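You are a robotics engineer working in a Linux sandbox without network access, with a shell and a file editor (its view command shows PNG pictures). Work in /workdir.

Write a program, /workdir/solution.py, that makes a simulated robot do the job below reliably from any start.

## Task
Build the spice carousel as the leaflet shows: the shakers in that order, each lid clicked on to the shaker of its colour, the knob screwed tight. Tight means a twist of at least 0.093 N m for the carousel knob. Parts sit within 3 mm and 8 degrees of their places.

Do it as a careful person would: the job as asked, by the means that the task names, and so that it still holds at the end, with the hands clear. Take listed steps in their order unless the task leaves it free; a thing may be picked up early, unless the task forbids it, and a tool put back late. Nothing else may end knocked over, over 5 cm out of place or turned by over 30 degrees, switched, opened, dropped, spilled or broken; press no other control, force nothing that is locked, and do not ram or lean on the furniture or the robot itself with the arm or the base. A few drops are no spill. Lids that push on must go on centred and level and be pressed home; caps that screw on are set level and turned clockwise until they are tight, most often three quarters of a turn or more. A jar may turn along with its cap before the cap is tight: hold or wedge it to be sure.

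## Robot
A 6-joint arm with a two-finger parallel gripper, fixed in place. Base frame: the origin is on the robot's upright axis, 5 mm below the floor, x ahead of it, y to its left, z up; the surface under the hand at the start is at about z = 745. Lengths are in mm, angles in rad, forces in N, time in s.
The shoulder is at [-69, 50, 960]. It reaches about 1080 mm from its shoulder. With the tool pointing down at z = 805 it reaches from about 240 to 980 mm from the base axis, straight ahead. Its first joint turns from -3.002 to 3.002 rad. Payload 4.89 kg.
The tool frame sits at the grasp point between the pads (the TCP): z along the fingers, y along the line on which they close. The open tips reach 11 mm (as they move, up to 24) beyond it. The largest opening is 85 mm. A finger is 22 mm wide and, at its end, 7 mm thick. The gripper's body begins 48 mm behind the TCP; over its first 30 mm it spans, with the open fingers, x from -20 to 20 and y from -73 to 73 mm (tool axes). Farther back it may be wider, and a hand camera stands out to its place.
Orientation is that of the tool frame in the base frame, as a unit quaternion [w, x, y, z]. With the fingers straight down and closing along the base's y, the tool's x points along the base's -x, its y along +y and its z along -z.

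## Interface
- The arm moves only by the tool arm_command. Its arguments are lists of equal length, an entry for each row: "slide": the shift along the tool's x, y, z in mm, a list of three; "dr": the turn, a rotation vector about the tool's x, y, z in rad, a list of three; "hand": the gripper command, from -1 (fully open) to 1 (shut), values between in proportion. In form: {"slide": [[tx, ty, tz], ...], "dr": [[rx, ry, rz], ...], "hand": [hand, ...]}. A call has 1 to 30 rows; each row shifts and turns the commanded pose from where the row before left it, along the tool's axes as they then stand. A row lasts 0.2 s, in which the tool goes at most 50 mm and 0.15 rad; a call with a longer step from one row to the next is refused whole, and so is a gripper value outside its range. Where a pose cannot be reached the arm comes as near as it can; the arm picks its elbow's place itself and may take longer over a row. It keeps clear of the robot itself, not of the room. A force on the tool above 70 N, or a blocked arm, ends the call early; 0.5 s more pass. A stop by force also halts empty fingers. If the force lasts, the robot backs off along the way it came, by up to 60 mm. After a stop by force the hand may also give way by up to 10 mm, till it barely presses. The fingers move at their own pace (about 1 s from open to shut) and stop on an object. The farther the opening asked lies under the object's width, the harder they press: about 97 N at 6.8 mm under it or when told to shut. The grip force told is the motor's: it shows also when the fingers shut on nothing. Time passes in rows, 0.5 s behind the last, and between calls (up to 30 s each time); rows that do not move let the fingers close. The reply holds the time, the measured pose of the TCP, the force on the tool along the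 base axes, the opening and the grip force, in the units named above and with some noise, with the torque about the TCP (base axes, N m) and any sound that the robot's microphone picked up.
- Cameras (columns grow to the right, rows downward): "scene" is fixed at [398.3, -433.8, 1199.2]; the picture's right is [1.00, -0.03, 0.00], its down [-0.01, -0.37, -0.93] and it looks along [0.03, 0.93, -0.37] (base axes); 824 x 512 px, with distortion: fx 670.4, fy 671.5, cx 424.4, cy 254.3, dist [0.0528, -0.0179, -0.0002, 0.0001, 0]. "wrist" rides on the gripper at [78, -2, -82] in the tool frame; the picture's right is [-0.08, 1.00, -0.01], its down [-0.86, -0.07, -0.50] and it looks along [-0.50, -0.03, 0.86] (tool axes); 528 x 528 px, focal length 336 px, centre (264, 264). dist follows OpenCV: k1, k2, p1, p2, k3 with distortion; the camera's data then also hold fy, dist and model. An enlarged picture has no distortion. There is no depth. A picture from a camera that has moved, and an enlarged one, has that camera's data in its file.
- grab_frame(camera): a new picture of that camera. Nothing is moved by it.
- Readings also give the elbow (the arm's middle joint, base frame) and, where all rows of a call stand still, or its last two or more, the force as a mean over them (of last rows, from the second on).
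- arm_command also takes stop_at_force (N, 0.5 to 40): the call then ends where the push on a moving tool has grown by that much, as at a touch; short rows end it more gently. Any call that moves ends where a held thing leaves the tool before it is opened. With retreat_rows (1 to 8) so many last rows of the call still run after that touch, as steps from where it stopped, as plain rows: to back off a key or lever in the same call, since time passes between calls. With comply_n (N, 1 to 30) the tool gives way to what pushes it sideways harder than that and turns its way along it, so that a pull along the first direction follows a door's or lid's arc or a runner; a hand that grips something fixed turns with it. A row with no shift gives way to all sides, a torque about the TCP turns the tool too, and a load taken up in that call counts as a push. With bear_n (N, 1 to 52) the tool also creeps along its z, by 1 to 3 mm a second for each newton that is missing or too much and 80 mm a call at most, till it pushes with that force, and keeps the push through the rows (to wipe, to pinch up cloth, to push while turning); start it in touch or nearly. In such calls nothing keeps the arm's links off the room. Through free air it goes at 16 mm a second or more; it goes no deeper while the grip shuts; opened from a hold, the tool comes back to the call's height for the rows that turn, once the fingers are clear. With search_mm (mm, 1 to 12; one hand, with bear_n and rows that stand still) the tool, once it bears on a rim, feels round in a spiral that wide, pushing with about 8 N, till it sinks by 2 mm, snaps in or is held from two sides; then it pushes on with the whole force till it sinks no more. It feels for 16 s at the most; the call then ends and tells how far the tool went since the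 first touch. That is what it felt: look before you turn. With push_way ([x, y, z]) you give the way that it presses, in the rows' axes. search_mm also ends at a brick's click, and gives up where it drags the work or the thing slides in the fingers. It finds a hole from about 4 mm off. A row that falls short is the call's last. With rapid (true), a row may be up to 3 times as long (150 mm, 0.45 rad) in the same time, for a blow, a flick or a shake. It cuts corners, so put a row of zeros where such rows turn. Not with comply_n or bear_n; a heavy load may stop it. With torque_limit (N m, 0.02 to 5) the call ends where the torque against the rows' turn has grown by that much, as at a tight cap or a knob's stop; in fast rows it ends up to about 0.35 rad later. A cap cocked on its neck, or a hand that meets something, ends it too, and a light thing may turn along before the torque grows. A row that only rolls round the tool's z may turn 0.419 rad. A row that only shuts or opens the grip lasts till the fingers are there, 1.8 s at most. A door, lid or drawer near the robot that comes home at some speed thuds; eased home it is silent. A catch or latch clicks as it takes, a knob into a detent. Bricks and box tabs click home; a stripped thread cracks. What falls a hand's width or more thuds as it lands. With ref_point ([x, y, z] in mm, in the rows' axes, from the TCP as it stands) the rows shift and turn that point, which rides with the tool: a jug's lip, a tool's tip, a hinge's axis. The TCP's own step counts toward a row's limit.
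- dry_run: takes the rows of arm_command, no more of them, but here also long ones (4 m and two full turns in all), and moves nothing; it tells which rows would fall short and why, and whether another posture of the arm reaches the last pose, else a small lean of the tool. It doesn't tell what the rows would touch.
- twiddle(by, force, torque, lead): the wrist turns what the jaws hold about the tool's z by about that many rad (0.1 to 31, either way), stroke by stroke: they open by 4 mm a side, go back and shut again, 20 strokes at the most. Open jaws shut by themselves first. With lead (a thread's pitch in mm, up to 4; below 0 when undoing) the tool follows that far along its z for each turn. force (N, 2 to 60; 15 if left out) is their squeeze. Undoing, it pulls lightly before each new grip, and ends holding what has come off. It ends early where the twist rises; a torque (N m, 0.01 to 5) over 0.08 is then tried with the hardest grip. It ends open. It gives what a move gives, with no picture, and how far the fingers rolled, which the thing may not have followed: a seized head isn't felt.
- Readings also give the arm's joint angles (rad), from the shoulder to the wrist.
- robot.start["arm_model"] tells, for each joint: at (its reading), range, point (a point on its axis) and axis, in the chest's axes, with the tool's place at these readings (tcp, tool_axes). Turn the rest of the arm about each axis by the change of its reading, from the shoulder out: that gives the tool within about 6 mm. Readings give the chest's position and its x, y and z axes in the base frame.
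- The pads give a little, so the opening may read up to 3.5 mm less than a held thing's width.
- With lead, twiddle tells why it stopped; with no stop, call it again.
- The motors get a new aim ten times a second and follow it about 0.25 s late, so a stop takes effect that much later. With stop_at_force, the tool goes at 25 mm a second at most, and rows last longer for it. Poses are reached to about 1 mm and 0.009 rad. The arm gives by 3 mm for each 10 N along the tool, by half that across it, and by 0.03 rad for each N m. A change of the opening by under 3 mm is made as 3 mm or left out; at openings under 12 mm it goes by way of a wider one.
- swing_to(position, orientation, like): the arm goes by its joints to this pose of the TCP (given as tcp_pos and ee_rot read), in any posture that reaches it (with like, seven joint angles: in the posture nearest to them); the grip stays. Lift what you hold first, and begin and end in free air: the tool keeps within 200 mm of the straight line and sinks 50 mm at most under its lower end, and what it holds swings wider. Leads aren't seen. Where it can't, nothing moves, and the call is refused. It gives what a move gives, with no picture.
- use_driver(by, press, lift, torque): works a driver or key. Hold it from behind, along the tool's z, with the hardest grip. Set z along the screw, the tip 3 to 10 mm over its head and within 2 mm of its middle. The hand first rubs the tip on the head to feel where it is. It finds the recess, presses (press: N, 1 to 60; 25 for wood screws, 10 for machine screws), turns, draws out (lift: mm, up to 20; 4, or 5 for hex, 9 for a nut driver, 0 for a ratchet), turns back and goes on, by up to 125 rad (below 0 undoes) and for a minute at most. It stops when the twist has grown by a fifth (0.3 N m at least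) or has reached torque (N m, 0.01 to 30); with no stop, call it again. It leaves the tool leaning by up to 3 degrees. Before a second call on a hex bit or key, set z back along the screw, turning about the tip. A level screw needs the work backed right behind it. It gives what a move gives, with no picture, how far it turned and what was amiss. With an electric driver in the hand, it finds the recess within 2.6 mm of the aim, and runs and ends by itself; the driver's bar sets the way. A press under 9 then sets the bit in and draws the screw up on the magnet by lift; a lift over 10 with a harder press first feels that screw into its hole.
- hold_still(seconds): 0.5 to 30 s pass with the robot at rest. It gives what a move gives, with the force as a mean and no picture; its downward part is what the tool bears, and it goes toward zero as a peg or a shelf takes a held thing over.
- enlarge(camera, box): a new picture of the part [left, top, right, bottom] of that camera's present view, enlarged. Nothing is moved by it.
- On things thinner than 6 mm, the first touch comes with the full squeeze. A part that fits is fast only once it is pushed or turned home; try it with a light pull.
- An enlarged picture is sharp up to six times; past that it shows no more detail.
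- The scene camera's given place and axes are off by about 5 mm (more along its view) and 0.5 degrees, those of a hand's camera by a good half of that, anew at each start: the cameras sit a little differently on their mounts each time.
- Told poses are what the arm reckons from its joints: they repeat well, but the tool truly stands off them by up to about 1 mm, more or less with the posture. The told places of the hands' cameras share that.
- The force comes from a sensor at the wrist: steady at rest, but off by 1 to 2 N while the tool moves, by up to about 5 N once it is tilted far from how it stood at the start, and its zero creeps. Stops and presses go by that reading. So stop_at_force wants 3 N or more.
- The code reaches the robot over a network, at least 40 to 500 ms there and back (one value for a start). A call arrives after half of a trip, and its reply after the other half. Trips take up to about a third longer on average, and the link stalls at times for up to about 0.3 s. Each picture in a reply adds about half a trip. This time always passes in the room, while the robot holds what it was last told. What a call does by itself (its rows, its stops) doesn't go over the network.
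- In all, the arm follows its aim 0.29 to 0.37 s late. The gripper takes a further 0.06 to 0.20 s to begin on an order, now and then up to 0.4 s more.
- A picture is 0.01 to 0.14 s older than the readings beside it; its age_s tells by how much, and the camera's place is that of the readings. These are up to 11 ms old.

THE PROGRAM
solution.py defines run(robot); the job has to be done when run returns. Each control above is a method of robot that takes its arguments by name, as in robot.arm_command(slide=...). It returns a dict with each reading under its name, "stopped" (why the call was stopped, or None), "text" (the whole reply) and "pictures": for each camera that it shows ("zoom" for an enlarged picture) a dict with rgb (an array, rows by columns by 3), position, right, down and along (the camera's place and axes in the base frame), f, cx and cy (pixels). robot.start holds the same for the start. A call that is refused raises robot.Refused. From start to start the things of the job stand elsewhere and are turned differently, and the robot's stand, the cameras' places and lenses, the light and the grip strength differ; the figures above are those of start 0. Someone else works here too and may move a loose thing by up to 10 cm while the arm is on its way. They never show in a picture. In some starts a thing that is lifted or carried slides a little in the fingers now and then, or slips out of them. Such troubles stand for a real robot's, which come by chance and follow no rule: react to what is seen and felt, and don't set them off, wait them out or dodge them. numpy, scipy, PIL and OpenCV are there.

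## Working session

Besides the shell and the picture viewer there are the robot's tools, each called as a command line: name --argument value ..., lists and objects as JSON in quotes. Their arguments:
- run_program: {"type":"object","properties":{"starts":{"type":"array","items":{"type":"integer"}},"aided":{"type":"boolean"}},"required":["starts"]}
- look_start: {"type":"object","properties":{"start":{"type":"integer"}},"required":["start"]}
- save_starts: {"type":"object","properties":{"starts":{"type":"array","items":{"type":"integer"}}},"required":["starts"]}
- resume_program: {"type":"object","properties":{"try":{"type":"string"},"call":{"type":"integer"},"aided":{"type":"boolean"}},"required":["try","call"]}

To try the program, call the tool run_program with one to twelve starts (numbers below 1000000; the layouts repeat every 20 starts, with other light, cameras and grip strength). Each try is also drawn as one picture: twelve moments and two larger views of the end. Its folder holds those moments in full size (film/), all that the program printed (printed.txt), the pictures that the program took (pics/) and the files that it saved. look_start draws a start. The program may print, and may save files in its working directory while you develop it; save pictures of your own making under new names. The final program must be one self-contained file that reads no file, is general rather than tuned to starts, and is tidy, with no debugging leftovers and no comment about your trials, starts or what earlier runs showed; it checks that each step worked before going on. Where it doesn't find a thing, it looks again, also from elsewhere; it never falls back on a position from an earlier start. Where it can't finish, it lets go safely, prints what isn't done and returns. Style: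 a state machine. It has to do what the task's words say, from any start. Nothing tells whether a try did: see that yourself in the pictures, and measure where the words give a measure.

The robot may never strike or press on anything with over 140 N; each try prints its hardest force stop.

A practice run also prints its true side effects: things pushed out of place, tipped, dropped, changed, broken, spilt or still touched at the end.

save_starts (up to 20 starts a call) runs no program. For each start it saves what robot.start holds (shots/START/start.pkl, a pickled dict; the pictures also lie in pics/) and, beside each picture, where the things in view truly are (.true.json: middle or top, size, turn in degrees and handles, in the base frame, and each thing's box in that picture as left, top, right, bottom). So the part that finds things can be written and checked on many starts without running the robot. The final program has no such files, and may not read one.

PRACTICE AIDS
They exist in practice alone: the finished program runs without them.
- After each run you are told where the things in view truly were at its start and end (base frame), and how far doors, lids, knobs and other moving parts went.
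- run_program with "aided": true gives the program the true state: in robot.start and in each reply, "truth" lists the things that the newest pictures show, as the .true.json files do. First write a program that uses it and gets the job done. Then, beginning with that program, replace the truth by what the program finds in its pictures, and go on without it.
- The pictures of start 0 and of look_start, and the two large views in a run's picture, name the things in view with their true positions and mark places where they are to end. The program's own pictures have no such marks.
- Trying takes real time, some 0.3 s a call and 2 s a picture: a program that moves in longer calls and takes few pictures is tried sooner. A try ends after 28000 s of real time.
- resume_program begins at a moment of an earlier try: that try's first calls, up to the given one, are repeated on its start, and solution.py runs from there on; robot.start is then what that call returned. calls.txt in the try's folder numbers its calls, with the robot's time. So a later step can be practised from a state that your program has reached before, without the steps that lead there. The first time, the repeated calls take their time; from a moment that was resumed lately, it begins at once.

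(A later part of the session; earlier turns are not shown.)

```bash
cd /workdir && cat src/22_find.py
```

```text
def colour_costs(shade):
    """How unlike each of COLOURS a tint is, once the light's own tint is taken out."""
    pure = np.array([(1.2, -0.1), (-0.5, -0.65), (0.22, -1.25), (0.05, -0.05), (-0.4, 0.55)])
    depth = np.clip(pure @ shade / np.sum(pure ** 2, axis=1), 0.55, 2.0)
    return np.linalg.norm(shade - depth[:, None] * pure, axis=1) / np.maximum(depth * np.linalg.norm(pure, axis=1), 1)


def name_colours(shades):
    """Gives each of five tints a colour of its own; None if one of them is unclear."""
    costs = np.array([colour_costs(shade) for shade in shades])
    rows, columns = linear_sum_assignment(costs)
    return [COLOURS[c] for c in columns] if costs[rows, columns].max() < 0.5 else None


def find_leaflet(view, frame):
    """The leaflet's frame (middle of its lower edge, y up the sheet), from its ruled lines."""
    share = np.linspace(0.03, 0.97, 24)
    ruling = np.array([(x, 7.5 + 262 * s, 0) for x in (-201.5, -101.5, 0, 101.5, 201.5) for s in share]
                      + [(403 * s - 201.5, y, 0) for y in (7.5, 94.5, 182.2, 269.7) for s in share])
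    grey = np.log(cv2.GaussianBlur(view.rgb.astype(np.float32).mean(axis=2), (0, 0), 0.7) + 10)
    ink = np.minimum(cv2.morphologyEx(grey, cv2.MORPH_BLACKHAT, np.ones((5, 5))), 0.15) * view.free
    ink = cv2.GaussianBlur(ink, (0, 0), 1.3) - cv2.GaussianBlur(ink, (0, 0), 4.5)

    def sheet(u, v, yaw, lean=30.0, z=-3.0):
        return frame @ Pose([u, v, z], turn(UP * np.radians(yaw)) @ turn([np.radians(90 - lean), 0, 0]))

    def misfit(numbers):
        return -sample(ink, view.project(sheet(*numbers)(ruling))).mean()

    guesses = []
    offsets = np.arange(-80, 81, 2.0)
    for v, yaw in itertools.product(np.arange(120, 200, 2.5), np.arange(-9, 9.1, 1.0)):
        lines = sheet(0, v, yaw)(ruling) + offsets[:, None, None] * frame.R[:, 0]
        scores = sample(ink, view.project(lines)).mean(axis=1)
        guesses.append((scores.max(), offsets[scores.argmax()], v, yaw))
    fits = []
    for guess in sorted(guesses)[-4:]:
        first = np.array([*guess[1:], 30.0, -3.0])
        fits.append(minimize(misfit, first, method="Nelder-Mead",
                             options={"initial_simplex": first + np.eye(6, 5), "xatol": 0.05}))
    best = min(fits, key=lambda fit: fit.fun)
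    dbg("leaflet", best.x, -best.fun * 100)
    return sheet(*best.x) if best.fun < -0.012 else None


def read_leaflet(view, sheet):
    """The colours in the order of steps 5 to 9, and those of the seats, anticlockwise from the front one."""
    def colours(places, radius):
        found = [colour_at(view, sheet(disc_points(radius, 0) + [x, y, 0])) for x, y in places]
        return None if any(rgb is None for rgb in found) else tint(found)

    paper = colours([(110, 280), (160, 280), (110, 15), (193, 15)], 3)
    steps = colours([(-112, 170.5), (-11, 170.5), (90, 170.5), (191.3, 170.3), (-112, 82)], 2.3)
    seats = colours([(151.3, 45) + 23 * heading(k * 2 * np.pi / 5 - np.pi / 2)[:2] for k in range(5)], 5)
    if paper is None or steps is None or seats is None:
        return None, None
    dbg("leaflet tints", (steps - np.median(paper, axis=0)).round(1).tolist(), (seats - np.median(paper, axis=0)).round(1).tolist())
    return name_colours(steps - np.median(paper, axis=0)), name_colours(seats - np.median(paper, axis=0))


def part_tint(part, scale, views):
    """The tint of a shaker's label, or of another part's upper face, in the views with the least glare."""
    tints = []
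    for view in views:
        eye = part.pose.inverse()(view.camera.p)
        sideways = np.hypot(eye[0], eye[1]) / np.linalg.norm(eye)
        if part.kind == "shaker" and sideways < 0.25:
            continue
        if part.kind == "shaker" or sideways > 0.9:
            low, high = (21, 42) if part.kind == "shaker" else (0.2 * part.shape.height, 0.6 * part.shape.height)
            points = np.array([part.shape.radius * heading(bearing(eye) + a) + h * UP
                               for a in np.linspace(-0.8, 0.8, 9) for h in np.linspace(low, high, 8)])
        else:
            points = disc_points(0.8 * part.shape.radius, part.shape.height * (eye[2] > 0), 0.45 * part.shape.radius)
        rgb = colour_at(view, part.pose(points * scale))
        if rgb is not None:
            tints.append(tint(rgb))
    if not tints:
        return None
    return np.median(tints, axis=0)


def busy_spots(views, spots, z):
    """Those of the spots that have sharp edges near them at about height z."""
    total, count = 0.0, 1e-6
    points = np.column_stack([spots, np.full(len(spots), z)])
    for view in views:
        blur = 16 * view.f / (view.camera.p[2] - z)
        field = view.grain[..., :2]
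        strong = field * (np.linalg.norm(field, axis=2, keepdims=True) > 0.4)
        mixed = (cv2.GaussianBlur(np.linalg.norm(strong, axis=2), (0, 0), blur)
                 - np.linalg.norm(cv2.GaussianBlur(strong, (0, 0), blur), axis=2))
        uv = view.project(points)
        seen = view.shows(uv)
        total, count = total + ndimage.map_coordinates(mixed, uv.T[::-1], order=0) * seen, count + seen
    return spots[total / count > 0.03]


def find_turntable(views, spots, z, scale):
    round_parts = Shape(85.66, 65.5, [PLATE, HUB])
    scores = sweep(round_parts, Pose([0, 0, z]), scale, views, spots)
    fits = [fit_turntable(Pose([*spots[i], z]), scale, views) for i in best_spots(spots, scores, 25, 4, 0.08)]
    pose, quality = max(fits, key=lambda fit: fit[1], default=(None, 0.0))
    return Part("turntable", pose, quality) if quality > 0.3 else None


def fit_turntable(pose, scale, views, **freedom):
    """Like fit_shape, but the seats may stand at any angle."""
    shape = SHAPES["turntable"]
    spun = [Pose(pose.p, pose.R @ turn(UP * a)) for a in np.arange(-0.5, 0.5, 1 / 24) * 2 * np.pi / 5]
    pose = max(spun, key=lambda p: fit_shape(shape, p, scale, views, [2.0], **freedom)[1])
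    return fit_shape(shape, pose, scale, views, [3, 2, 2, 1.5, 1, 1, 0.5, 0.5], **freedom)


def fit_base(base, scale, views):
    """Fits the carousel's foot, or the turntable on it, near where it stood."""
    if base.kind == "turntable":
        return fit_turntable(base.pose, scale, views, play=(4, 4, 1), tilt_play=0.004)
    return fit_shape(base.shape, base.pose, scale, views, NARROWING, (4, 4, 1), 0.002)


def find_base(base, scale, views):
    """The likeliest pose of the carousel's foot or turntable after it has been pushed aside."""
    shape = Shape(base.shape.radius, base.shape.height, base.shape.surfaces[:2])
    shifts = grid(Pose([0, 0, 0]), (-130, 131), (-130, 131), 2.5)
    guesses = [base.pose.moved([*shifts[i], 0]) for i in best_spots(shifts, sweep(shape, base.pose, scale, views, shifts), 15, 4)]
    fits = [fit_base(Part(base.kind, guess), scale, views) for guess in guesses]
    return max(fits + [(base.pose, 0.2)], key=lambda fit: fit[1])[0]


def fit_loose(kind, pose, scale, views):
    """Fits a loose part that may lean on the board's edge or, if a lying shaker, point either way."""
    shape = SHAPES[kind]
    if kind == "turntable":
        return fit_turntable(pose, scale, views)
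    fits = [fit_shape(shape, pose, scale, views, NARROWING)]
    if kind == "shaker" and fits[0][0].tilt > 0.8:
        fits.append(fit_shape(shape, pivoted(fits[0][0], 31.9 * scale, -fits[0][0].axis), scale, views, NARROWING[4:]))
        return max(fits, key=lambda fit: fit_quality(SHAKER_ENDS, fit[0], scale, views))
    if fits[0][1] < 0.72 and kind != "shaker":
        for side in np.vstack([pose.R.T[:2], -pose.R.T[:2]]):
            leaning = pivoted(pose, 0.7 * shape.height * scale, unit(pose.axis + 0.3 * side))
            fits.append(fit_shape(shape, leaning, scale, views, NARROWING))
    return max(fits, key=lambda fit: fit[1])


def sightings(views, spots, levels, scale, frame, lies):
    """Parts whose outlines fit the views; lies lists the kinds, each with the tilt that it may rest at."""
    found = []
    for kind, tilt in lies:
        shape = FILLED_SHAKER if kind == "shaker" else SHAPES[kind]
        half = 0.5 * shape.height * scale
        lying = 1 < tilt < 2
        attitudes = []
        for level, a in itertools.product(levels, np.arange(0, 2 * np.pi, 2 * np.pi / 13) if lying else [0.0]):
            R = frame.R @ turn(UP * a) @ turn([0, tilt, 0])
            attitudes.append(Pose((level + (shape.radius * scale if lying else half)) * UP - half * R[:, 2], R))
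        scores = np.array([sweep(shape, attitude, scale, views, spots) for attitude in attitudes])
        for i in best_spots(spots, scores.max(axis=0), 25, 16, 0.14):
            pose = attitudes[scores[:, i].argmax()].moved([*spots[i], 0])
            near = [view for view in views if view.shows(view.project(pose.p))]
            if near:
                found.append(Part(kind, *fit_loose(kind, pose, scale, near)))
    return found


def has_bore(part, scale, views):
    """Tells the ring from a lid by the hole in its middle."""
    pose = part.pose.moved((part.shape.height - SHAPES["ring"].height) * scale * part.pose.axis)
    return fit_shape(Shape(7.0, 9.8, [RING_BORE]), pose, scale, views, [1.5, 1], (1, 1, 1), 1e-3)[1] > 0.3


def overlap(a, b, scale):
    return np.linalg.norm((a.middle(scale) - b.middle(scale)) * [1, 1, 0.4]) < 0.9 * (a.shape.radius + b.shape.radius)


def find_small_parts(views, spots, levels, scale, frame, cast, wanted):
    """The wanted parts (by name) that the views show. Rarer ways to lie are tried while some are missing."""
    stages = ([("ring", 0), ("lid", 0), ("knob", 0), ("shaker", 0)], [("shaker", np.pi / 2)],
              [("knob", np.pi / 2), ("lid", np.pi / 2), ("ring", np.pi / 2), ("shaker", np.pi)])
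    seen, parts = [], {}
    for stage in stages:
        doubtful = {name.split()[-1] for name in wanted if name not in parts or parts[name].quality < 0.52}
        for part in parts.values():
            if part.quality >= 0.52:
                spots = spots[np.linalg.norm(spots - part.middle(scale)[:2], axis=1) > part.shape.radius + 12]
        lies = [lie for lie in stage if lie[0] in doubtful]
        for part in sightings(views, spots, levels, scale, frame, lies) if len(spots) else []:
            near = [view for view in views if view.shows(view.project(part.middle(scale)))]
            if part.quality < 0.36 or not near:
                continue
            if part.kind in ("ring", "lid") and part.pose.tilt < 1 and has_bore(part, scale, near) != (part.kind == "ring"):
                part.quality -= 0.2
            shade = part_tint(part, scale, near)
            if shade is not None:
                seen.append((part, colour_costs(shade - cast)))
        kept = []
        for part, costs in sorted(seen, key=lambda sight: -sight[0].quality):
            if not any(overlap(part, other, scale) for other, _ in kept):
                kept.append((part, costs))
        merit = np.zeros((len(wanted), len(kept)))
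        for (i, name), (j, (part, costs)) in itertools.product(enumerate(wanted), enumerate(kept)):
            *colour, kind = name.split()
            if kind == part.kind:
                cost = costs[COLOURS.index(colour[0])] if colour else 0.0
                merit[i, j] = max(part.quality - 0.3 - 0.6 * max(cost - 0.1, 0), 0)
        parts = {}
        for i, j in zip(*linear_sum_assignment(-merit)):
            if merit[i, j] > 0:
                *colour, kind = wanted[i].split()
                parts[wanted[i]] = Part(kind, kept[j][0].pose, kept[j][0].quality, *colour)
    return parts


def fit_held(shape, tool, in_hand, scale, view):
    """The pose of a part between the pads, in the tool frame. It may have slid or pivoted since in_hand."""
    def fit(guess, play, tilt_play, reaches):
        pose, quality = fit_shape(shape, tool @ guess, scale, [view], reaches, (play, 1.0, play), tilt_play, tool.R)
        return tool.inverse() @ pose, quality

    centred = pivoted(in_hand, 0.5 * shape.height, unit(in_hand.axis * [1, 0, 1]))
    centred = Pose(centred.p * [1, 0, 1], centred.R)
    kept = fit(centred, 0.5, 0.004, [1.5, 1, 0.7, 0.5, 0.3])
    free = fit(centred, 10.0, 0.2, [4, 3, 2, 2, 1.5, 1, 1, 0.7, 0.5, 0.3])
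    dbg("   held kept", kept[0].p, kept[0].axis * 57.3, kept[1], "free", free[0].p, free[0].axis * 57.3, free[1])
    if kept[1] < max(0.55, free[1] - 0.06):
        down = -tool.R[2]
        guesses = [pivoted(centred, 0.5 * shape.height, turn([0, a, 0]) @ centred.axis).moved(d * down)
                   for d in (0, 5, 10, 16) for a in (-0.3, 0, 0.3)]
        free = max([free] + [fit(g, 10.0, 0.2, [4, 3, 2, 2, 1.5, 1, 1, 0.7, 0.5, 0.3]) for g in guesses], key=lambda f: f[1])
    return free if free[1] > kept[1] + 0.06 else kept
```

```bash
cd /workdir && cat src/30_arm.py
```

```text
# --------------------------------------------------------------------- arm

class Setback(Exception):
    """A step did not work; the state machine decides what to try next."""


def tip_reach(width):
    """How far the finger tips stand beyond the TCP at this opening."""
    return float(np.sqrt(57.15 ** 2 - (min(width, 85.0) / 2 - 5) ** 2) - 33.0)


def hand_boxes(width):
    """The gripper as boxes (low corner, high corner) in the tool frame; the fingers come first."""
    tip, pad = tip_reach(width), width / 2
    finger = [((-11, pad, tip - 38), (11, pad + 8, tip)),
              ((-8, pad + 8, tip - 38), (8, pad + 14, tip - 7)),
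              ((-14, pad, -85), (14, min(pad + 32, 74), tip - 37))]
    mirrored = [((a[0], -b[1], a[2]), (b[0], -a[1], b[2])) for a, b in finger]
    return np.array(finger + mirrored + [((-20, -45, -80), (20, 45, -48)), ((-20, -70, -90), (20, 70, -62)),
                                         ((38, -22, -120), (108, 22, -68)), ((-62, -22, -120), (-20, 22, -70))], float)


def box_corners(box, margin=0.0):
    return np.array(list(itertools.product(*zip(box[0] - margin, box[1] + margin))))


class Linkage:
    """Where the arm's links are for a pose of the tool, in the posture that it starts in."""

    def __init__(self, start):
        model = start["arm_model"]
        point, axis = np.array(model["point"]), np.array(model["axis"])
        self.base = point[0] + start["chest position"]
        self.offset = (point[5] - point[0]) @ axis[1]
        self.upper, self.fore = (np.linalg.norm(np.cross(point[j] - point[i], axis[1])) for i, j in ((1, 3), (3, 4)))
        self.side = (point[5] - point[4]) @ axis[1]
        self.link = abs((point[6] - point[5]) @ axis[5])
        self.stem = abs((np.array(model["tcp"]) - point[5]) @ axis[6])

    def spheres(self, tool):
        """Rows of (x, y, z, radius) that cover wrist and forearm; None if the pose is out of reach."""
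        head = tool.p - self.stem * tool.axis
        span = level_distance(head, self.base)
        if span < 2.2 * self.offset:
            return None
        normal = heading(bearing(head - self.base) - np.arcsin(self.offset / span) + np.pi / 2)
        ahead = unit(np.cross(tool.axis, normal))
        wrist = head - self.link * ahead
        chord = wrist - self.base - self.offset * normal
        length = np.linalg.norm(chord)
        if (not 230 < length < self.upper + self.fore - 12 or abs(tool.axis @ normal) > 0.88
                or angle_between(-tool.R[:, 0], ahead) > 2.6):
            return None
        bend = np.arccos((length ** 2 + self.fore ** 2 - self.upper ** 2) / (2 * length * self.fore))
        back = turn(normal * bend) @ -unit(chord)
        stem = [(*(tool.p - d * tool.axis), 43) for d in (110, 135, 160, 190)]
        joints = [(*p, 62) for p in (head, (head + wrist) / 2, wrist, wrist - 0.5 * self.side * normal)]
        fore = [(*(wrist - self.side * normal + d * back), 62) for d in (0, 60, 120, 180)]
        return np.array(stem + joints + fore)


class Arm:
    """The robot's controls, in poses of the base frame."""

    def __init__(self, robot):
        self.robot = robot
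        self.linkage = Linkage(robot.start)
        self.opening = 85.0
        self.heard_click = False
        self.take(robot.start)
        self.aim = self.pose
        self.mount_error = Pose([0, 0, 0])
        self.lens = View(robot.start["pictures"]["wrist"], self.mount_error)
        self.told_mount = self.pose.inverse() @ self.lens.told

    def take(self, reply):
        w, x, y, z = reply["ee_rot"]
        self.reply = reply
        self.pose = Pose(reply["tcp_pos"], Rotation.from_quat([x, y, z, w]).as_matrix())
        self.force = np.array(reply["wrist_force"], float)
        self.width = reply["gripper_width"]
        self.wrist = reply["joint angles"][-1]

    def call(self, control, **arguments):
        try:
            reply = getattr(self.robot, control)(**arguments)
        except self.robot.Refused as refusal:
            raise Setback(f"the robot refused {control}: {refusal}") from refusal
        sounds = " ".join(line for line in reply["text"].splitlines() if line.startswith("heard"))
        self.heard_click |= "snap" in sounds or "click" in sounds
        return reply

    def resync(self):
        """Reckons the commanded pose from the measured one and from how far the arm gives."""
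        give = self.pose.R @ (np.array([0.15, 0.15, 0.3]) * (self.force @ self.pose.R))
        self.aim = self.pose.moved(-give if np.linalg.norm(self.force) > 5 else np.zeros(3))

    def rows(self, poses, **options):
        """Runs one row to each pose. Returns why the call was stopped, or None."""
        steps = [a.inverse() @ b for a, b in zip([self.aim] + poses, poses)]
        self.take(self.call("arm_command", slide=[s.p.tolist() for s in steps],
                            dr=[rotvec_of(s.R).tolist() for s in steps],
                            hand=[1 - self.opening / 42.5] * len(steps), **options))
        self.aim = poses[-1]
        astray = (np.linalg.norm(self.aim.p - self.pose.p) > 2.2
                  or np.linalg.norm(rotvec_of(self.aim.R.T @ self.pose.R)) > 0.02)
        if self.reply["stopped"] or astray or "bear_n" in options:
            self.resync()
        return self.reply["stopped"]

    def move(self, *waypoints, pace=40.0, **options):
        """Goes through the waypoints in straight lines, easing into the last. Returns why it stopped, or None."""
        poses = []
        for a, b in zip((self.aim,) + waypoints, waypoints):
            need = max(np.linalg.norm(b.p - a.p) / pace, np.linalg.norm(rotvec_of(a.R.T @ b.R)) / 0.14)
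            shares = list(np.linspace(0, 1, int(need) + 2)[1:])
            if b is waypoints[-1] and need > 0.3 and pace > 10:
                shares.insert(-1, 1 - 0.08 / need)
            poses += [a.toward(b, share) for share in shares]
        for batch in np.array_split(np.arange(len(poses)), (len(poses) + 29) // 30):
            if self.rows([poses[i] for i in batch], **options):
                break
        return self.reply["stopped"]

    def move_freely(self, *waypoints, pace=40.0):
        if self.move(*waypoints, pace=pace) or np.linalg.norm(self.pose.p - waypoints[-1].p) > 12:
            raise Setback(f"the arm did not get there: {self.reply['stopped']}")

    def feel(self, target, force):
        """Goes slowly to target; tells whether a touch of that force ended the move."""
        return bool(self.move(target, pace=5.0, stop_at_force=force))

    def settle(self, target):
        """Brings the measured pose, not just the commanded one, to target."""
        for _ in range(3):
            miss, twist = target.p - self.pose.p, rotvec_of(target.R @ self.pose.R.T)
            if np.linalg.norm(miss) < 0.6 and np.linalg.norm(twist) < 0.006:
                break
            goal = Pose(self.aim.p + miss, turn(twist) @ self.aim.R)
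            self.move_freely(goal.moved(3 * UP), goal, pace=10.0)
        self.aim = target

    def roll(self, angle):
        """Turns the hand briskly about its own axis."""
        self.rows([self.aim @ Pose([0, 0, 0], turn(UP * a)) for a in np.linspace(0, angle, int(abs(angle) / 0.4) + 2)[1:]])

    def twist(self, centre, angle, step, **options):
        """Turns the hand clockwise about the upright line through centre; tells whether a torque ended the turn."""
        count = int(np.clip(np.ceil(abs(angle) / step), 1, 30))
        turns = [Pose(centre, turn(-UP * a)) @ Pose(-centre) for a in np.linspace(0, angle, count + 1)[1:]]
        return "torque" in (self.rows([t @ self.aim for t in turns], **options) or "")

    def grip(self, opening):
        self.opening = float(np.clip(opening, 0, 85))
        self.rows([self.aim] * 2)

    def pinch(self, girth):
        """Shuts the fingers on a thing of that width, and harder still if the grip turns out weak."""
        self.grip(girth - 5.5)
        if self.reply["gripper_force"] < 35:
            self.grip(girth - 9.5)

    def bear(self, force):
        """Pushes along the fingers with that force."""
        self.rows([self.aim] * 6, bear_n=force)

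    @property
    def mount(self):
        return self.told_mount @ self.mount_error

    def look(self, point=None, radius=None):
        """A view of the wrist camera: the whole picture, or enlarged to a ball round point."""
        if point is None:
            picture = self.call("grab_frame", camera="wrist")["pictures"]["wrist"]
        else:
            self.lens.camera = self.pose @ self.mount
            uv = self.lens.project(point + radius * np.vstack([self.lens.camera.R.T, -self.lens.camera.R.T]))
            size = min(self.lens.rgb.shape[:2])
            side = int(np.clip(1.15 * np.ptp(uv, axis=0).max(), size / 6, size))
            left, top = (int(c) for c in np.clip(uv.mean(axis=0) - side / 2, 0, size - side))
            picture = self.call("enlarge", camera="wrist", box=[left, top, left + side, top + side])["pictures"]["zoom"]
        view = View(picture, self.mount_error)
        self.pose = view.told @ self.told_mount.inverse()
        for box in hand_boxes(self.width)[:7]:
            view.hide(self.pose(box_corners(box, 1.0)))
        return view
```

```bash
cd /workdir && cat src/40_plan.py
```

```text
# ---------------------------------------------------------------- planning

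RING_LEAN = 0.48  # the hand leans so that the spindle passes beside its palm
STEEPEST_LEAN = 1.2  # a part that is held with more can't be set down upright
STANDING_LEANS = (0.0, 0.2, 0.35, 0.5, 0.65, 0.8, 0.95, 1.08)
LAYING_LEANS = (1.35, 1.57, 1.8, 2.05, 2.35)


@functools.lru_cache(maxsize=None)
def hand_spheres(width):
    """Rows of (x, y, z, radius) on the gripper's surface; all but the fingers get a margin."""
    rows = []
    for index, (low, high) in enumerate(hand_boxes(width)):
        step, margin = (6, 0.0) if index in (0, 1, 3, 4) else (14, 3.0)
        points = np.array(list(itertools.product(*(np.linspace(a, b, int((b - a) / step) + 2) for a, b in zip(low, high)))))
        outside = (np.isclose(points, low) | np.isclose(points, high)).any(axis=1)
        rows.append(np.pad(points[outside], ((0, 0), (0, 1)), constant_values=margin))
    return np.vstack(rows)


def cylinders(kind):
    """The (radius, height) of the cylinders that hold a part."""
    special = {"turntable": [(85.7, SEAT_RIM), (HUB_RADIUS, 65.5)], "foot": [(77.6, FOOT_TOP), (5.0, SPINDLE_TOP)]}
    return special.get(kind, [(SHAPES[kind].radius, SHAPES[kind].height)])


def hull_points(radius, height):
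    return np.array([radius * heading(a) + h * UP for a in np.arange(16) * np.pi / 8 for h in (0, height)])


@functools.lru_cache(maxsize=None)
def skin_points(kind):
    """Points all over the body of a part, close enough that the spindle can't pass between them."""
    radius, height = cylinders(kind)[0]
    return np.array([r * heading(a) + h * UP for r in np.linspace(radius, 0, int(radius / 8) + 2)
                     for a in np.linspace(0, 2 * np.pi, int(0.8 * r) + 1)
                     for h in np.linspace(0, height, int(height / 12) + 2) if r == radius or h in (0, height)])


def resting_lean(lean):
    """How the hand leans while it sets down a part that it holds with this lean from the part's axis."""
    return lean if abs(lean) <= STEEPEST_LEAN else lean - np.sign(lean) * np.pi / 2


class World:
    """What is known of the table and the things on it, and which moves keep clear of them."""

    def __init__(self, arm, foot, scale):
        self.arm, self.scale = arm, scale
        self.frame = Pose(foot.p, turn(UP * (bearing(foot.p) - np.pi / 2)))
        self.bounds = np.array([-350.0, 350.0, -180.0, 140.0])
        self.sheet = self.frame @ Pose([0, 150, -3], turn([np.pi / 3, 0, 0]))
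        self.cast = np.zeros(2)
        self.loose, self.built = {}, {"foot": Part("foot", foot)}
        self.held = self.in_hand = None

    @property
    def board(self):
        return self.frame.p[2]

    @property
    def centre(self):
        return self.built["foot"].pose.p

    @property
    def base(self):
        """The big part by which the carousel is followed."""
        return self.built.get("turntable", self.built["foot"])

    def things(self):
        return [*self.built.values(), *self.loose.values()]

    def headroom(self, point):
        """The height above which hand and load are clear of what may stand near point."""
        return self.board + (150 if level_distance(point, self.centre) < 100 else 82)

    def shift_carousel(self, pose):
        """Moves all that is built along with the base, which is now at pose."""
        base = self.base
        spin = turn(rotvec_of(pose.R @ base.pose.R.T) * UP)
        shift = Pose(at_height(pose.p, base.pose.p[2]), spin) @ Pose(-base.pose.p)
        for part in self.built.values():
            part.pose = shift @ part.pose

    def map_parts(self, views, wanted):
        """Replaces what is known of the loose parts by what these overviews show."""
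        paper = [colour_at(view, self.sheet(disc_points(4, 0) + [x, 20, 0])) for view in views for x in (-190, -10, 112)]
        if any(rgb is not None for rgb in paper):
            self.cast = np.median([tint(rgb) for rgb in paper if rgb is not None], axis=0)
        spots = busy_spots(views, grid(self.frame, (-480, 750), (-400, 330), 3.0), self.board + 15)
        u, v, _ = self.frame.inverse()(np.pad(spots, ((0, 0), (0, 1)))).T
        sheet = self.frame.inverse()(self.sheet.p)
        spots = spots[(np.linalg.norm(spots - self.centre[:2], axis=1) > 85) & ((np.abs(u - sheet[0]) > 215) | (v < sheet[1]))]
        self.loose = {}
        turntable = find_turntable(views, spots, self.board, self.scale) if "turntable" in wanted else None
        if turntable:
            self.loose["turntable"] = turntable
            spots = spots[np.linalg.norm(spots - turntable.pose.p[:2], axis=1) > 88]
        self.loose.update(find_small_parts(views, spots, (self.board, self.board - BOARD_THICKNESS), self.scale,
                                           self.frame, self.cast, [name for name in wanted if name != "turntable"]))
        dbg("map", "; ".join(f"{n} {p.middle(self.scale).round()} t{np.degrees(p.pose.tilt):.0f} q{p.quality:.2f}" for n, p in self.loose.items()), "MISSING" * (len(wanted) - len(self.loose)))

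    def on_board(self, points, margin=0.0):
        u, v, _ = self.frame.inverse()(points).T
        left, right, front, back = self.bounds
        return (u > left + margin) & (u < right - margin) & (v > front + margin) & (v < back - margin)

    def room(self, spheres, ignore=None):
        """The least distance of these spheres from the things, the leaflet and the wall behind it."""
        points = spheres[:, :3]
        beside_sheet = np.abs(self.sheet.inverse()(points) - [0, 150, -90]) - [215, 155, 95]
        gaps = [np.linalg.norm(np.maximum(beside_sheet, 0), axis=1), 160 - (points - self.sheet.p) @ self.frame.R[:, 1]]
        for thing in self.things():
            if not ignore or thing.name != ignore.name:
                x, y, z = ((points - thing.pose.p) @ thing.pose.R).T
                for radius, height in np.array(cylinders(thing.kind)) * self.scale:
                    out, over = np.hypot(x, y) - radius, np.abs(z - height / 2) - height / 2
                    gaps.append(np.hypot(np.maximum(out, 0), np.maximum(over, 0)) + np.minimum(np.maximum(out, over), 0))
        return float((np.min(gaps, axis=0) - spheres[:, 3]).min())

    def clearance(self, tool, width, ignore=None, with_load=False):
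        """The room round hand and arm at this pose; minus infinity if out of reach or into the table."""
        links = self.arm.linkage.spheres(tool)
        if links is None:
            return -np.inf
        hand = hand_spheres(round(width))
        spheres = [links, np.column_stack([tool(hand[:, :3]), hand[:, 3]])]
        if with_load and self.held:
            load = (tool @ self.in_hand)(skin_points(self.held.kind) * self.scale)
            spheres.append(np.pad(load, ((0, 0), (0, 1))))
        spheres = np.vstack(spheres)
        ground = self.board - BOARD_THICKNESS * ~self.on_board(spheres[:, :3], -1.0)
        if (spheres[:, 2] - spheres[:, 3] - ground).min() < -1.5:
            return -np.inf
        return self.room(spheres, ignore)

    def within_reach(self, tool):
        """The pose, drawn in toward the robot as far as it takes to reach it."""
        for pull in range(0, 400, 10):
            nearer = tool.moved(-pull * heading(bearing(tool.p)))
            if self.arm.linkage.spheres(nearer) is not None:
                return nearer
        return tool

    def underside(self, R):
        """How far the hand and its load reach below the TCP with these tool axes."""
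        points = hand_spheres(round(self.arm.width))[:, :3]
        if self.held:
            points = np.vstack([points, self.in_hand(skin_points(self.held.kind) * self.scale)])
        return float(-(points @ R[2]).min())

    def route(self, goal):
        """Waypoints to goal: up, across above the height of a shaker, and down."""
        start, width = self.arm.aim, self.arm.width
        if level_distance(start.p, goal.p) < 12 and np.linalg.norm(rotvec_of(start.R.T @ goal.R)) < 0.3:
            return [Pose(at_height(goal.p, max(start.p[2], goal.p[2])), goal.R), goal]
        swings = [align(-UP, end.axis) for end in (start, goal)]
        rolls = [wrap(bearing(-(swing.T @ end.R)[:, 0]) - bearing(end.p)) for swing, end in zip(swings, (start, goal))]
        halfway = (start.p + goal.p) / 2
        middle = Pose(halfway, turn(sum(rotvec_of(s) for s in swings) / 2) @ tool_down(bearing(halfway) + np.mean(rolls)))
        for height in range(80, 330, 20):
            raised = []
            for end in (start, middle, goal):
                z = max(end.p[2], self.board + height + self.underside(end.R))
                raised.append(self.within_reach(Pose(at_height(end.p, z), end.R)))
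            legs = zip([start] + raised, raised + [goal], (0.5, 12.0, 12.0, 0.5))
            if all(self.leg_is_clear(a, b, width, margin) for a, b, margin in legs):
                return [w for w, end in zip(raised, (start, None, goal))
                        if end is None or np.linalg.norm(w.p - end.p) > 1] + [goal]
        raise Setback("there is no clear way for the arm")

    def leg_is_clear(self, a, b, width, margin):
        count = int(np.linalg.norm(b.p - a.p) / 20 + np.linalg.norm(rotvec_of(a.R.T @ b.R)) / 0.15)
        return all(self.clearance(a.toward(b, (i + 0.5) / count), width, with_load=True) > margin for i in range(count))

    def stance(self, point, yaw, distance, ahead, aside=0.0, lean=0.0):
        """A pose of the tool from which the camera sees point at that distance and at those angles."""
        R = tool_down(yaw, lean)
        ray = R @ unit([-np.tan(ahead), np.tan(aside), 1.0])
        return Pose(point - distance * ray - R @ self.arm.mount.p, R)

    def viewpoint(self, point, yaw, distance, ahead, aside):
        """Like stance, but leaning or backing off as far as reach and room demand."""
        for lean, farther in itertools.product((0.0, -0.1, -0.2, -0.3, -0.45, -0.6), (0, 30, 70, 120)):
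            tool = self.stance(point, yaw, distance + farther, max(ahead + lean, 0.17), aside, lean)
            if self.clearance(tool, self.arm.width, with_load=True) > 15:
                return tool
        raise Setback("there is no place to look from")

    def girth(self, part):
        return 2 * self.scale * (HUB_RADIUS if part.kind == "turntable" else part.shape.radius)

    def grasp_pose(self, part, closing, lean):
        """The tool's pose that holds the part across closing, leaning by lean from its axis."""
        low = {"turntable": 38.0, "shaker": 27.0, "ring": 1.4}.get(part.kind, 2.0) * self.scale
        height = low + 10 * abs(np.cos(lean)) + 11 * abs(np.sin(lean))
        if abs(lean) > STEEPEST_LEAN:
            whole = part.shape.height * self.scale
            height = whole - height if part.pose.tilt > 2.3 else whole / 2
        axis = part.pose.axis
        R = np.column_stack([np.cross(closing, -axis), closing, -axis]) @ turn([0, lean, 0])
        return Pose(part.pose.p + height * axis - (tip_reach(self.girth(part)) - 10) * R[:, 2], R)

    def hover_over(self, grasp):
        """The pose from which the fingers come down to grasp."""
        way = unit(UP - grasp.R[2, 1] * grasp.R[:, 1])
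        rise = max(self.headroom(grasp.p) + self.underside(grasp.R) - grasp.p[2], 40)
        return grasp.moved(way * rise / way[2])

    def plan_grasp(self, part):
        """The best grasp as (tool pose, opening, direct). Unless direct, the part has to be set down and taken anew."""
        fitting = [RING_LEAN if part.kind == "ring" else 0.0]
        for leans in (fitting, STANDING_LEANS, LAYING_LEANS):
            grasp = self.best_grasp(part, leans, needs_rest=leans is not fitting)
            if grasp:
                return *grasp, leans is fitting
        raise Setback(f"there is no room to grasp the {part.name}")

    def best_grasp(self, part, leans, needs_rest=False):
        """The roomiest grasp with one of these leans, as (tool pose, opening); None if there is none."""
        girth, axis = self.girth(part), part.pose.axis
        level = np.cross(axis, UP) if 0.05 < part.pose.tilt < 3.09 else self.frame.R[:, 0]
        level = unit(level - (level @ axis) * axis)
        ranked = []
        for angle, size, sign in itertools.product(np.arange(36) * np.pi / 18, leans, (1, -1)):
            closing = turn(axis * angle) @ level
            if abs(closing[2]) > 0.36 or (size == 0 and sign < 0):
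                continue
            tool = self.grasp_pose(part, closing, sign * size)
            slant = angle_between(tool.axis, -UP)
            if slant < 1.1 and self.arm.linkage.spheres(self.hover_over(tool)) is not None:
                cost = 2 * self.awkwardness(tool) + 8 * slant ** 2 + 8 * resting_lean(size) ** 2 + 15 * abs(closing[2])
                ranked.append((cost, sign * size, tool))
        best, best_merit, can_rest = None, -np.inf, {}
        for (cost, lean, tool), spare in itertools.product(sorted(ranked, key=lambda r: r[0]), (16.0, 8.0)):
            cost += 0.5 * (16 - spare)
            if 12 - cost <= best_merit or self.clearance(tool, girth + spare, part) <= 1:
                continue
            hover = self.hover_over(tool)
            room = min(self.clearance(tool, girth, part),
                       *(self.clearance(tool.toward(hover, s), girth + spare, part) for s in (0, 0.25, 0.5, 1)))
            merit = min(2 * room, 12) - cost
            if room > 1 and merit > best_merit:
                if lean not in can_rest:
                    can_rest[lean] = not needs_rest or self.plan_rest(part, tool.inverse() @ part.pose)
                if can_rest[lean]:
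                    best, best_merit = (tool, girth + spare), merit
        return best

    def awkwardness(self, tool):
        """How far the hand is rolled from having its camera on the robot's side."""
        return abs(wrap(bearing(-(align(-UP, tool.axis).T @ tool.R)[:, 0]) - bearing(tool.p)))

    def plan_placing(self, part, in_hand, places):
        """Of these poses of the part, the one that leaves the hand the most room to put it there and let go."""
        girth, best, best_merit = self.girth(part), None, -np.inf
        ranked = [(2 * self.awkwardness(place @ in_hand.inverse()), place) for place in places]
        for cost, place in sorted(ranked, key=lambda r: r[0]):
            if 10 - cost <= best_merit:
                break
            tool = place @ in_hand.inverse()
            room = min(self.clearance(tool.moved(rise * UP), girth + 10, part) for rise in (0, 30, 115))
            if room > 0 and min(room, 10) - cost > best_merit:
                best, best_merit = place, min(room, 10) - cost
        return best

    def free_spots(self, part):
        """A few places on the board, clear of everything else and in easy reach, where the part can be set down."""
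        radius = max(part.shape.radius, part.shape.height / 2) * self.scale
        spots = grid(self.frame, self.bounds[:2], self.bounds[2:], 15.0)
        spots = spots[self.on_board(np.pad(spots, ((0, 0), (0, 1))), min(radius + 15, 60))]
        room = np.min([np.linalg.norm(spots - thing.middle(self.scale)[:2], axis=1) - thing.shape.radius - radius
                       for thing in self.things() if thing.name != part.name], axis=0)
        merit = (np.minimum(room, 70) - 0.4 * np.maximum(np.abs(np.linalg.norm(spots, axis=1) - 640) - 80, 0)
                 - 0.06 * np.linalg.norm(spots - part.pose.p[:2], axis=1))
        merit[room < 12] = -np.inf
        return [at_height(spots[i], self.board) for i in best_spots(spots, merit, 70, 6, -200)]

    def plan_rest(self, part, in_hand):
        """Where to set the held part down: upright if the hold allows, else so on its side that it can be stood up."""
        lean = np.arctan2(in_hand.axis[0], -in_hand.axis[2])
        attitudes = [tool_down(yaw, resting_lean(lean)) @ in_hand.R for yaw in np.arange(16) * np.pi / 8]
        for spot in self.free_spots(part):
            if abs(lean) <= STEEPEST_LEAN:
                place = self.plan_placing(part, in_hand, [Pose(spot, align(R[:, 2], UP) @ R) for R in attitudes])
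                if place:
                    return place
                continue
            for R in sorted(attitudes, key=lambda R: R[:, 2] @ unit(at_height(spot, 0)) + 0.4 * self.awkwardness(Pose(spot, R @ in_hand.R.T))):
                place = Pose(spot + self.scale * (part.shape.radius * UP - part.shape.height / 2 * R[:, 2]), R)
                if (self.plan_placing(part, in_hand, [place])
                        and self.best_grasp(Part(part.kind, place, colour=part.colour), [0.75])):
                    return place
        return None
```

```bash
cd /workdir && sed -n 1,270p src/50_job.py
```

```text
# ----------------------------------------------------------- state machine

class State(enum.Enum):
    FIND_FOOT = enum.auto()
    READ_LEAFLET = enum.auto()
    SURVEY = enum.auto()
    LOCATE = enum.auto()
    PICK = enum.auto()
    SET_DOWN = enum.auto()
    CARRY = enum.auto()
    LOWER = enum.auto()
    SCREW = enum.auto()
    PRESS = enum.auto()
    INSPECT = enum.auto()
    RECOVER = enum.auto()
    GIVE_UP = enum.auto()
    FINISH = enum.auto()
    DONE = enum.auto()


class Job:
    """Takes the leaflet's steps one by one: locate, pick, carry, fit, inspect.

    Each state is the method of its name. It returns the next state, or raises a Setback.
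    """

    def __init__(self, robot):
        self.arm = Arm(robot)
        self.scene = robot.start["pictures"]["scene"]
        self.world = self.seats = self.place = None
        self.steps = ["foot", "ring", "turntable", "knob"]
        self.fastened = set()
        self.setbacks = collections.defaultdict(list)
        self.set_downs = collections.Counter()

    def run(self, state=State.FIND_FOOT):
        while state is not State.DONE:
            dbg("STATE", state.name, self.step, self.arm.reply["clock"], snap(self, state))
            try:
                state = getattr(self, state.name.lower())()
            except Setback as setback:
                print(f"{state.name} ({self.step}): {setback}")
                dbg("SETBACK", state.name, self.step, setback)
                state = self.after_setback(state)
        print("Not done: " + ", ".join(self.steps_left) if self.steps_left else "The carousel is built.")

    def after_setback(self, state):
        if state in (State.GIVE_UP, State.FINISH):
            return State(state.value + 1)
        self.setbacks[self.step].append(state)
        return State.RECOVER if len(self.setbacks[self.step]) < MOST_SETBACKS else State.GIVE_UP

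    @property
    def steps_left(self):
        return [name for name in self.steps if not self.world or name not in self.world.built]

    @property
    def step(self):
        """The name of the part that is to be fitted next."""
        return next(iter(self.steps_left), None)

    # ------------------------------------------------------ moving and looking

    def travel(self, goal):
        self.arm.move_freely(*self.world.route(goal))
        if self.world.held:
            self.check_grip()

    def rise(self):
        """Lifts the hand straight up, clear of what it has worked on."""
        world, arm = self.world, self.arm
        height = world.headroom(arm.aim.p) + world.underside(arm.aim.R) + 3 - arm.aim.p[2]
        if height > 0:
            arm.move_freely(arm.aim.moved(min(height, 10) * UP), world.within_reach(arm.aim.moved(height * UP)), pace=15.0)

    def look(self, point=None, radius=None, subject=None):
        """A view in which the held part, and shakers that stand before the subject, are masked."""
        world, view = self.world, self.arm.look(point, radius)
        if world.held and subject is not world.held:
            view.hide((self.arm.pose @ world.in_hand)(skin_points(world.held.kind) * (world.scale + 0.06)))
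        if subject and subject is not world.held:
            depth = np.linalg.norm(subject.middle(world.scale) - view.camera.p) + subject.shape.radius - 21
            for thing in world.things():
                if (thing.kind == "shaker" and level_distance(thing.middle(world.scale), subject.middle(world.scale)) > 25
                        and 60 < np.linalg.norm(thing.middle(world.scale) - view.camera.p) < depth):
                    view.hide(thing.pose((hull_points(21.5, 46) + 16 * UP) * world.scale))
        return view

    def close_views(self, part, yaw=None, count=3):
        """Enlarged views of the part from several sides."""
        middle = part.middle(self.world.scale)
        radius = np.hypot(part.shape.radius, part.shape.height / 2) + 12
        yaw = bearing(middle) if yaw is None else yaw
        views = []
        for ahead, aside in ((0.33, -0.36), (0.33, 0.36), (0.15, 0.0))[:count]:
            self.travel(self.world.viewpoint(middle, yaw, 165 + 1.3 * radius, ahead + 0.001 * radius, aside))
            views.append(self.look(middle, radius, part))
        return views

    def overviews(self, places, height):
        """Whole pictures from above these places (x, y) of the board's frame."""
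        world, views = self.world, []
        R = tool_down(bearing(world.frame.R[:, 1]))
        for u, v in places:
            tool = world.within_reach(Pose(world.frame([u, v, height]) - R @ self.arm.mount.p, R))
            if world.clearance(tool, self.arm.width) > 25:
                self.travel(tool)
                views.append(self.look())
        return views

    def colour_of(self, part, views):
        shade = part_tint(part, self.world.scale, views)
        dbg("tint", part.name, None if shade is None else shade - self.world.cast)
        return None if shade is None else COLOURS[int(colour_costs(shade - self.world.cast).argmin())]

    def track_carousel(self, yaw=None):
        """Measures where the carousel stands and how its turntable has spun; looks round if it has been moved."""
        world, scale = self.world, self.world.scale
        base = world.base
        pose, quality = fit_base(base, scale, self.close_views(base, yaw, 2))
        dbg("track", base.name, pose.p - base.pose.p, np.degrees(rotvec_of(pose.R @ base.pose.R.T)[2]), quality)
        if quality < 0.28:
            u, v, _ = world.frame.inverse()(world.centre)
            views = self.overviews([(u - 110, v - 150), (u + 110, v - 150)], 430)
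            world.shift_carousel(find_base(base, scale, views))
            pose, quality = fit_base(base, scale, self.close_views(base, yaw, 2))
            dbg("track again", pose.p, quality)
        if quality < 0.22:
            raise Setback("the carousel is not seen")
        world.shift_carousel(pose)

    # ---------------------------------------------------------------- holding

    def holds_part(self):
        return bool(self.world.held) and -3.8 < self.arm.width - self.world.girth(self.world.held) < 2.5

    def check_grip(self):
        if not self.holds_part():
            raise Setback(f"the fingers are {self.arm.width} mm apart, so they don't hold the {self.world.held.name}")

    def measure_hold(self):
        """Measures how the part sits in the hand."""
        self.check_grip()
        world, arm, part = self.world, self.arm, self.world.held
        part.pose = arm.pose @ world.in_hand
        view = self.look(part.middle(world.scale), np.hypot(part.shape.radius, part.shape.height / 2) + 6, part)
        pose, part.quality = fit_held(part.shape, arm.pose, world.in_hand, world.scale, view)
        dbg("hold", part.name, world.in_hand.p, world.in_hand.axis, "->", pose.p, pose.axis, part.quality, arm.width, world.girth(part))
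        if part.quality < SEEN:
            raise Setback(f"the {part.name} is not seen in the hand")
        world.in_hand = pose

    def let_go(self):
        """Opens the fingers a little and rises clear of the part."""
        world, arm, part = self.world, self.arm, self.world.held
        part.pose = arm.pose @ world.in_hand
        world.held, world.loose[part.name] = None, part
        arm.grip(world.girth(part) + 10)
        self.rise()

    def regrip(self, point, wrist):
        """Opens the fingers, turns the last joint to wrist, and takes the knob anew with the TCP at point."""
        arm, girth = self.arm, self.world.girth(self.world.held)
        arm.grip(girth + 10)
        arm.roll(wrist - arm.wrist)
        arm.resync()
        arm.move_freely(Pose(point, align(arm.aim.axis, -UP) @ arm.aim.R), pace=3.0)
        arm.pinch(girth)
        self.check_grip()

    def tool_for(self, place):
        """The tool's pose that puts the held part on place's axis, rolled as little as may be."""
        part = self.arm.aim @ self.world.in_hand
        return Pose(place.p, align(part.axis, place.axis) @ part.R) @ self.world.in_hand.inverse()

    def height_left(self):
        """How far the held part is above its place."""
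        return float((self.arm.pose @ self.world.in_hand).p[2] - self.place.p[2])

    def home_of(self, part):
        """Where the middle of the part's underside ends up."""
        world, scale = self.world, self.world.scale
        if part.kind == "shaker":
            seat = SEAT_CIRCLE * heading(self.seats.index(part.colour) * 2 * np.pi / 5) + SEAT_FLOOR * UP
            return world.built["turntable"].pose(seat * scale)
        if part.kind == "lid":
            return world.built[f"{part.colour} shaker"].pose(LID_SEAT * scale * UP)
        height = {"ring": FOOT_TOP, "turntable": FOOT_TOP + SHAPES["ring"].height, "knob": KNOB_SEAT}[part.kind]
        return world.centre + height * scale * UP

    def is_home(self, part, proud=0.0):
        """Whether the part is in its place, or at most proud above it. The turntable may have spun a little."""
        home, centre, p = self.home_of(part), self.world.centre, part.pose.p
        return (abs(level_distance(p, centre) - level_distance(home, centre)) < 2.8 and level_distance(p, home) < 9
                and -3.5 < p[2] - home[2] < 2.2 + proud and part.pose.tilt < 0.1)

    def plan_place(self):
        """Chooses how the held part is turned in its place; returns the tool's pose for it."""
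        world, part = self.world, self.world.held
        spins = np.arange(5) * 2 * np.pi / 5 - np.pi / 2 if part.kind == "turntable" else np.arange(48) * np.pi / 24
        places = [Pose(self.home_of(part), world.frame.R @ turn(spin * UP)) for spin in spins]
        self.place = world.plan_placing(part, world.in_hand, places)
        if self.place is None:
            raise Setback(f"the {part.name} can't be put in place as it is held")
        return self.place @ world.in_hand.inverse()

    def sight_place(self):
        """From above the held part's place, looks past it at the carousel and corrects that place."""
        world, part = self.world, self.world.held
        base = world.base
        view = self.look(base.middle(world.scale), 100, base)
        pose, quality = fit_shape(base.shape, base.pose, world.scale, [view], NARROWING, (2, 2, 0.05), 1e-3)
        dbg("sight", base.name, pose.p - base.pose.p, np.degrees(rotvec_of(pose.R @ base.pose.R.T)[2]), quality)
        if quality >= 0.25:
            world.shift_carousel(pose)
        elif part.kind != "lid":
            raise Setback("the carousel is not where it was")
        if part.kind == "lid":
            shaker = world.built[f"{part.colour} shaker"]
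            view = self.look(shaker.middle(world.scale), 50, shaker)
            pose, quality = fit_shape(shaker.shape, shaker.pose, world.scale, [view], NARROWING, (2, 2, 0.05), 1e-3)
            dbg("base", shaker.name, pose.p - shaker.pose.p, quality, self.colour_of(shaker, [view]))
            if quality < 0.3:
                raise Setback(f"the {shaker.name} is not where it was")
            shaker.pose = pose
        self.place = Pose(self.home_of(part), self.place.R)

    def entry(self):
        """The pose of the held part as it meets the spindle, the rim of its seat or the shaker's mouth."""
        depth = {"ring": SPINDLE_TOP - FOOT_TOP, "turntable": SPINDLE_TOP - FOOT_TOP - SHAPES["ring"].height,
                 "knob": SPINDLE_TOP - KNOB_SEAT, "shaker": SEAT_RIM - SEAT_FLOOR, "lid": SHAPES["shaker"].height - LID_SEAT}
        return self.place.moved(depth[self.world.held.kind] * self.world.scale * UP)

    # ------------------------------------------------------------------ states

    def find_foot(self):
        """Looks for the foot, first where the scene camera points, and calibrates the wrist camera on it."""
        arm, scene = self.arm, self.scene
        middle = scene["position"] + scene["along"] * (TABLE_GUESS + 85 - scene["position"][2]) / scene["along"][2]
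        height = TABLE_GUESS + 415
        arm.mount_error = Pose([0, 0, 0])
        arm.move_freely(Pose(at_height(arm.aim.p, height), arm.aim.R))
        for swing, radius in ((0, 600), (0.2, 520), (0.6, 620), (1.1, 600), (-0.2, 720), (-0.6, 620), (-1.1, 600)):
            yaws = np.linspace(bearing(arm.aim.p), bearing(middle) + swing, 4)[1:]
            arm.move_freely(*(Pose(radius * heading(yaw) + height * UP, tool_down(yaw)) for yaw in yaws))
            first = arm.look()
            foot, _ = find_foot(first, Pose(arm.pose.p, turn(UP * (yaws[-1] - np.pi / 2))), TABLE_GUESS)
            if foot is None:
                continue
            world, views, aim = World(arm, foot, 1.0), [], foot.p + 40 * UP
            for roll, ahead, aside, lean in ((0, 0.3, 0, 0), (1.5, 0.35, 0.2, 0), (0, 0.35, 0, -0.5),
                                             (-1.5, 0.35, -0.2, 0), (0, 0.3, 0, 0.45)):
                tool = world.within_reach(world.stance(aim, bearing(aim) + roll, 310, ahead, aside, lean))
                if world.clearance(tool, arm.width) > 25:
                    arm.move_freely(*world.route(tool))
                    views.append(arm.look(aim, 100))
            if len(views) < 4:
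                continue
            foot, scale, error, quality = calibrate(views, foot, unit(foot.p - first.camera.p))
            dbg("cal", foot.p, scale * 100, error.p, np.degrees(rotvec_of(error.R)), quality, len(views))
            if quality > SEEN:
                arm.mount_error = error
                self.world = World(arm, foot, scale)
                return State.READ_LEAFLET
        raise Setback("the carousel's foot is not found")

    def read_leaflet(self):
        """Finds the board and the leaflet behind it, and reads the order of the shakers."""
        world = self.world
        world.frame, world.bounds = find_board(self.overviews([(-230, -190), (230, -190)], 430), world.frame)
```

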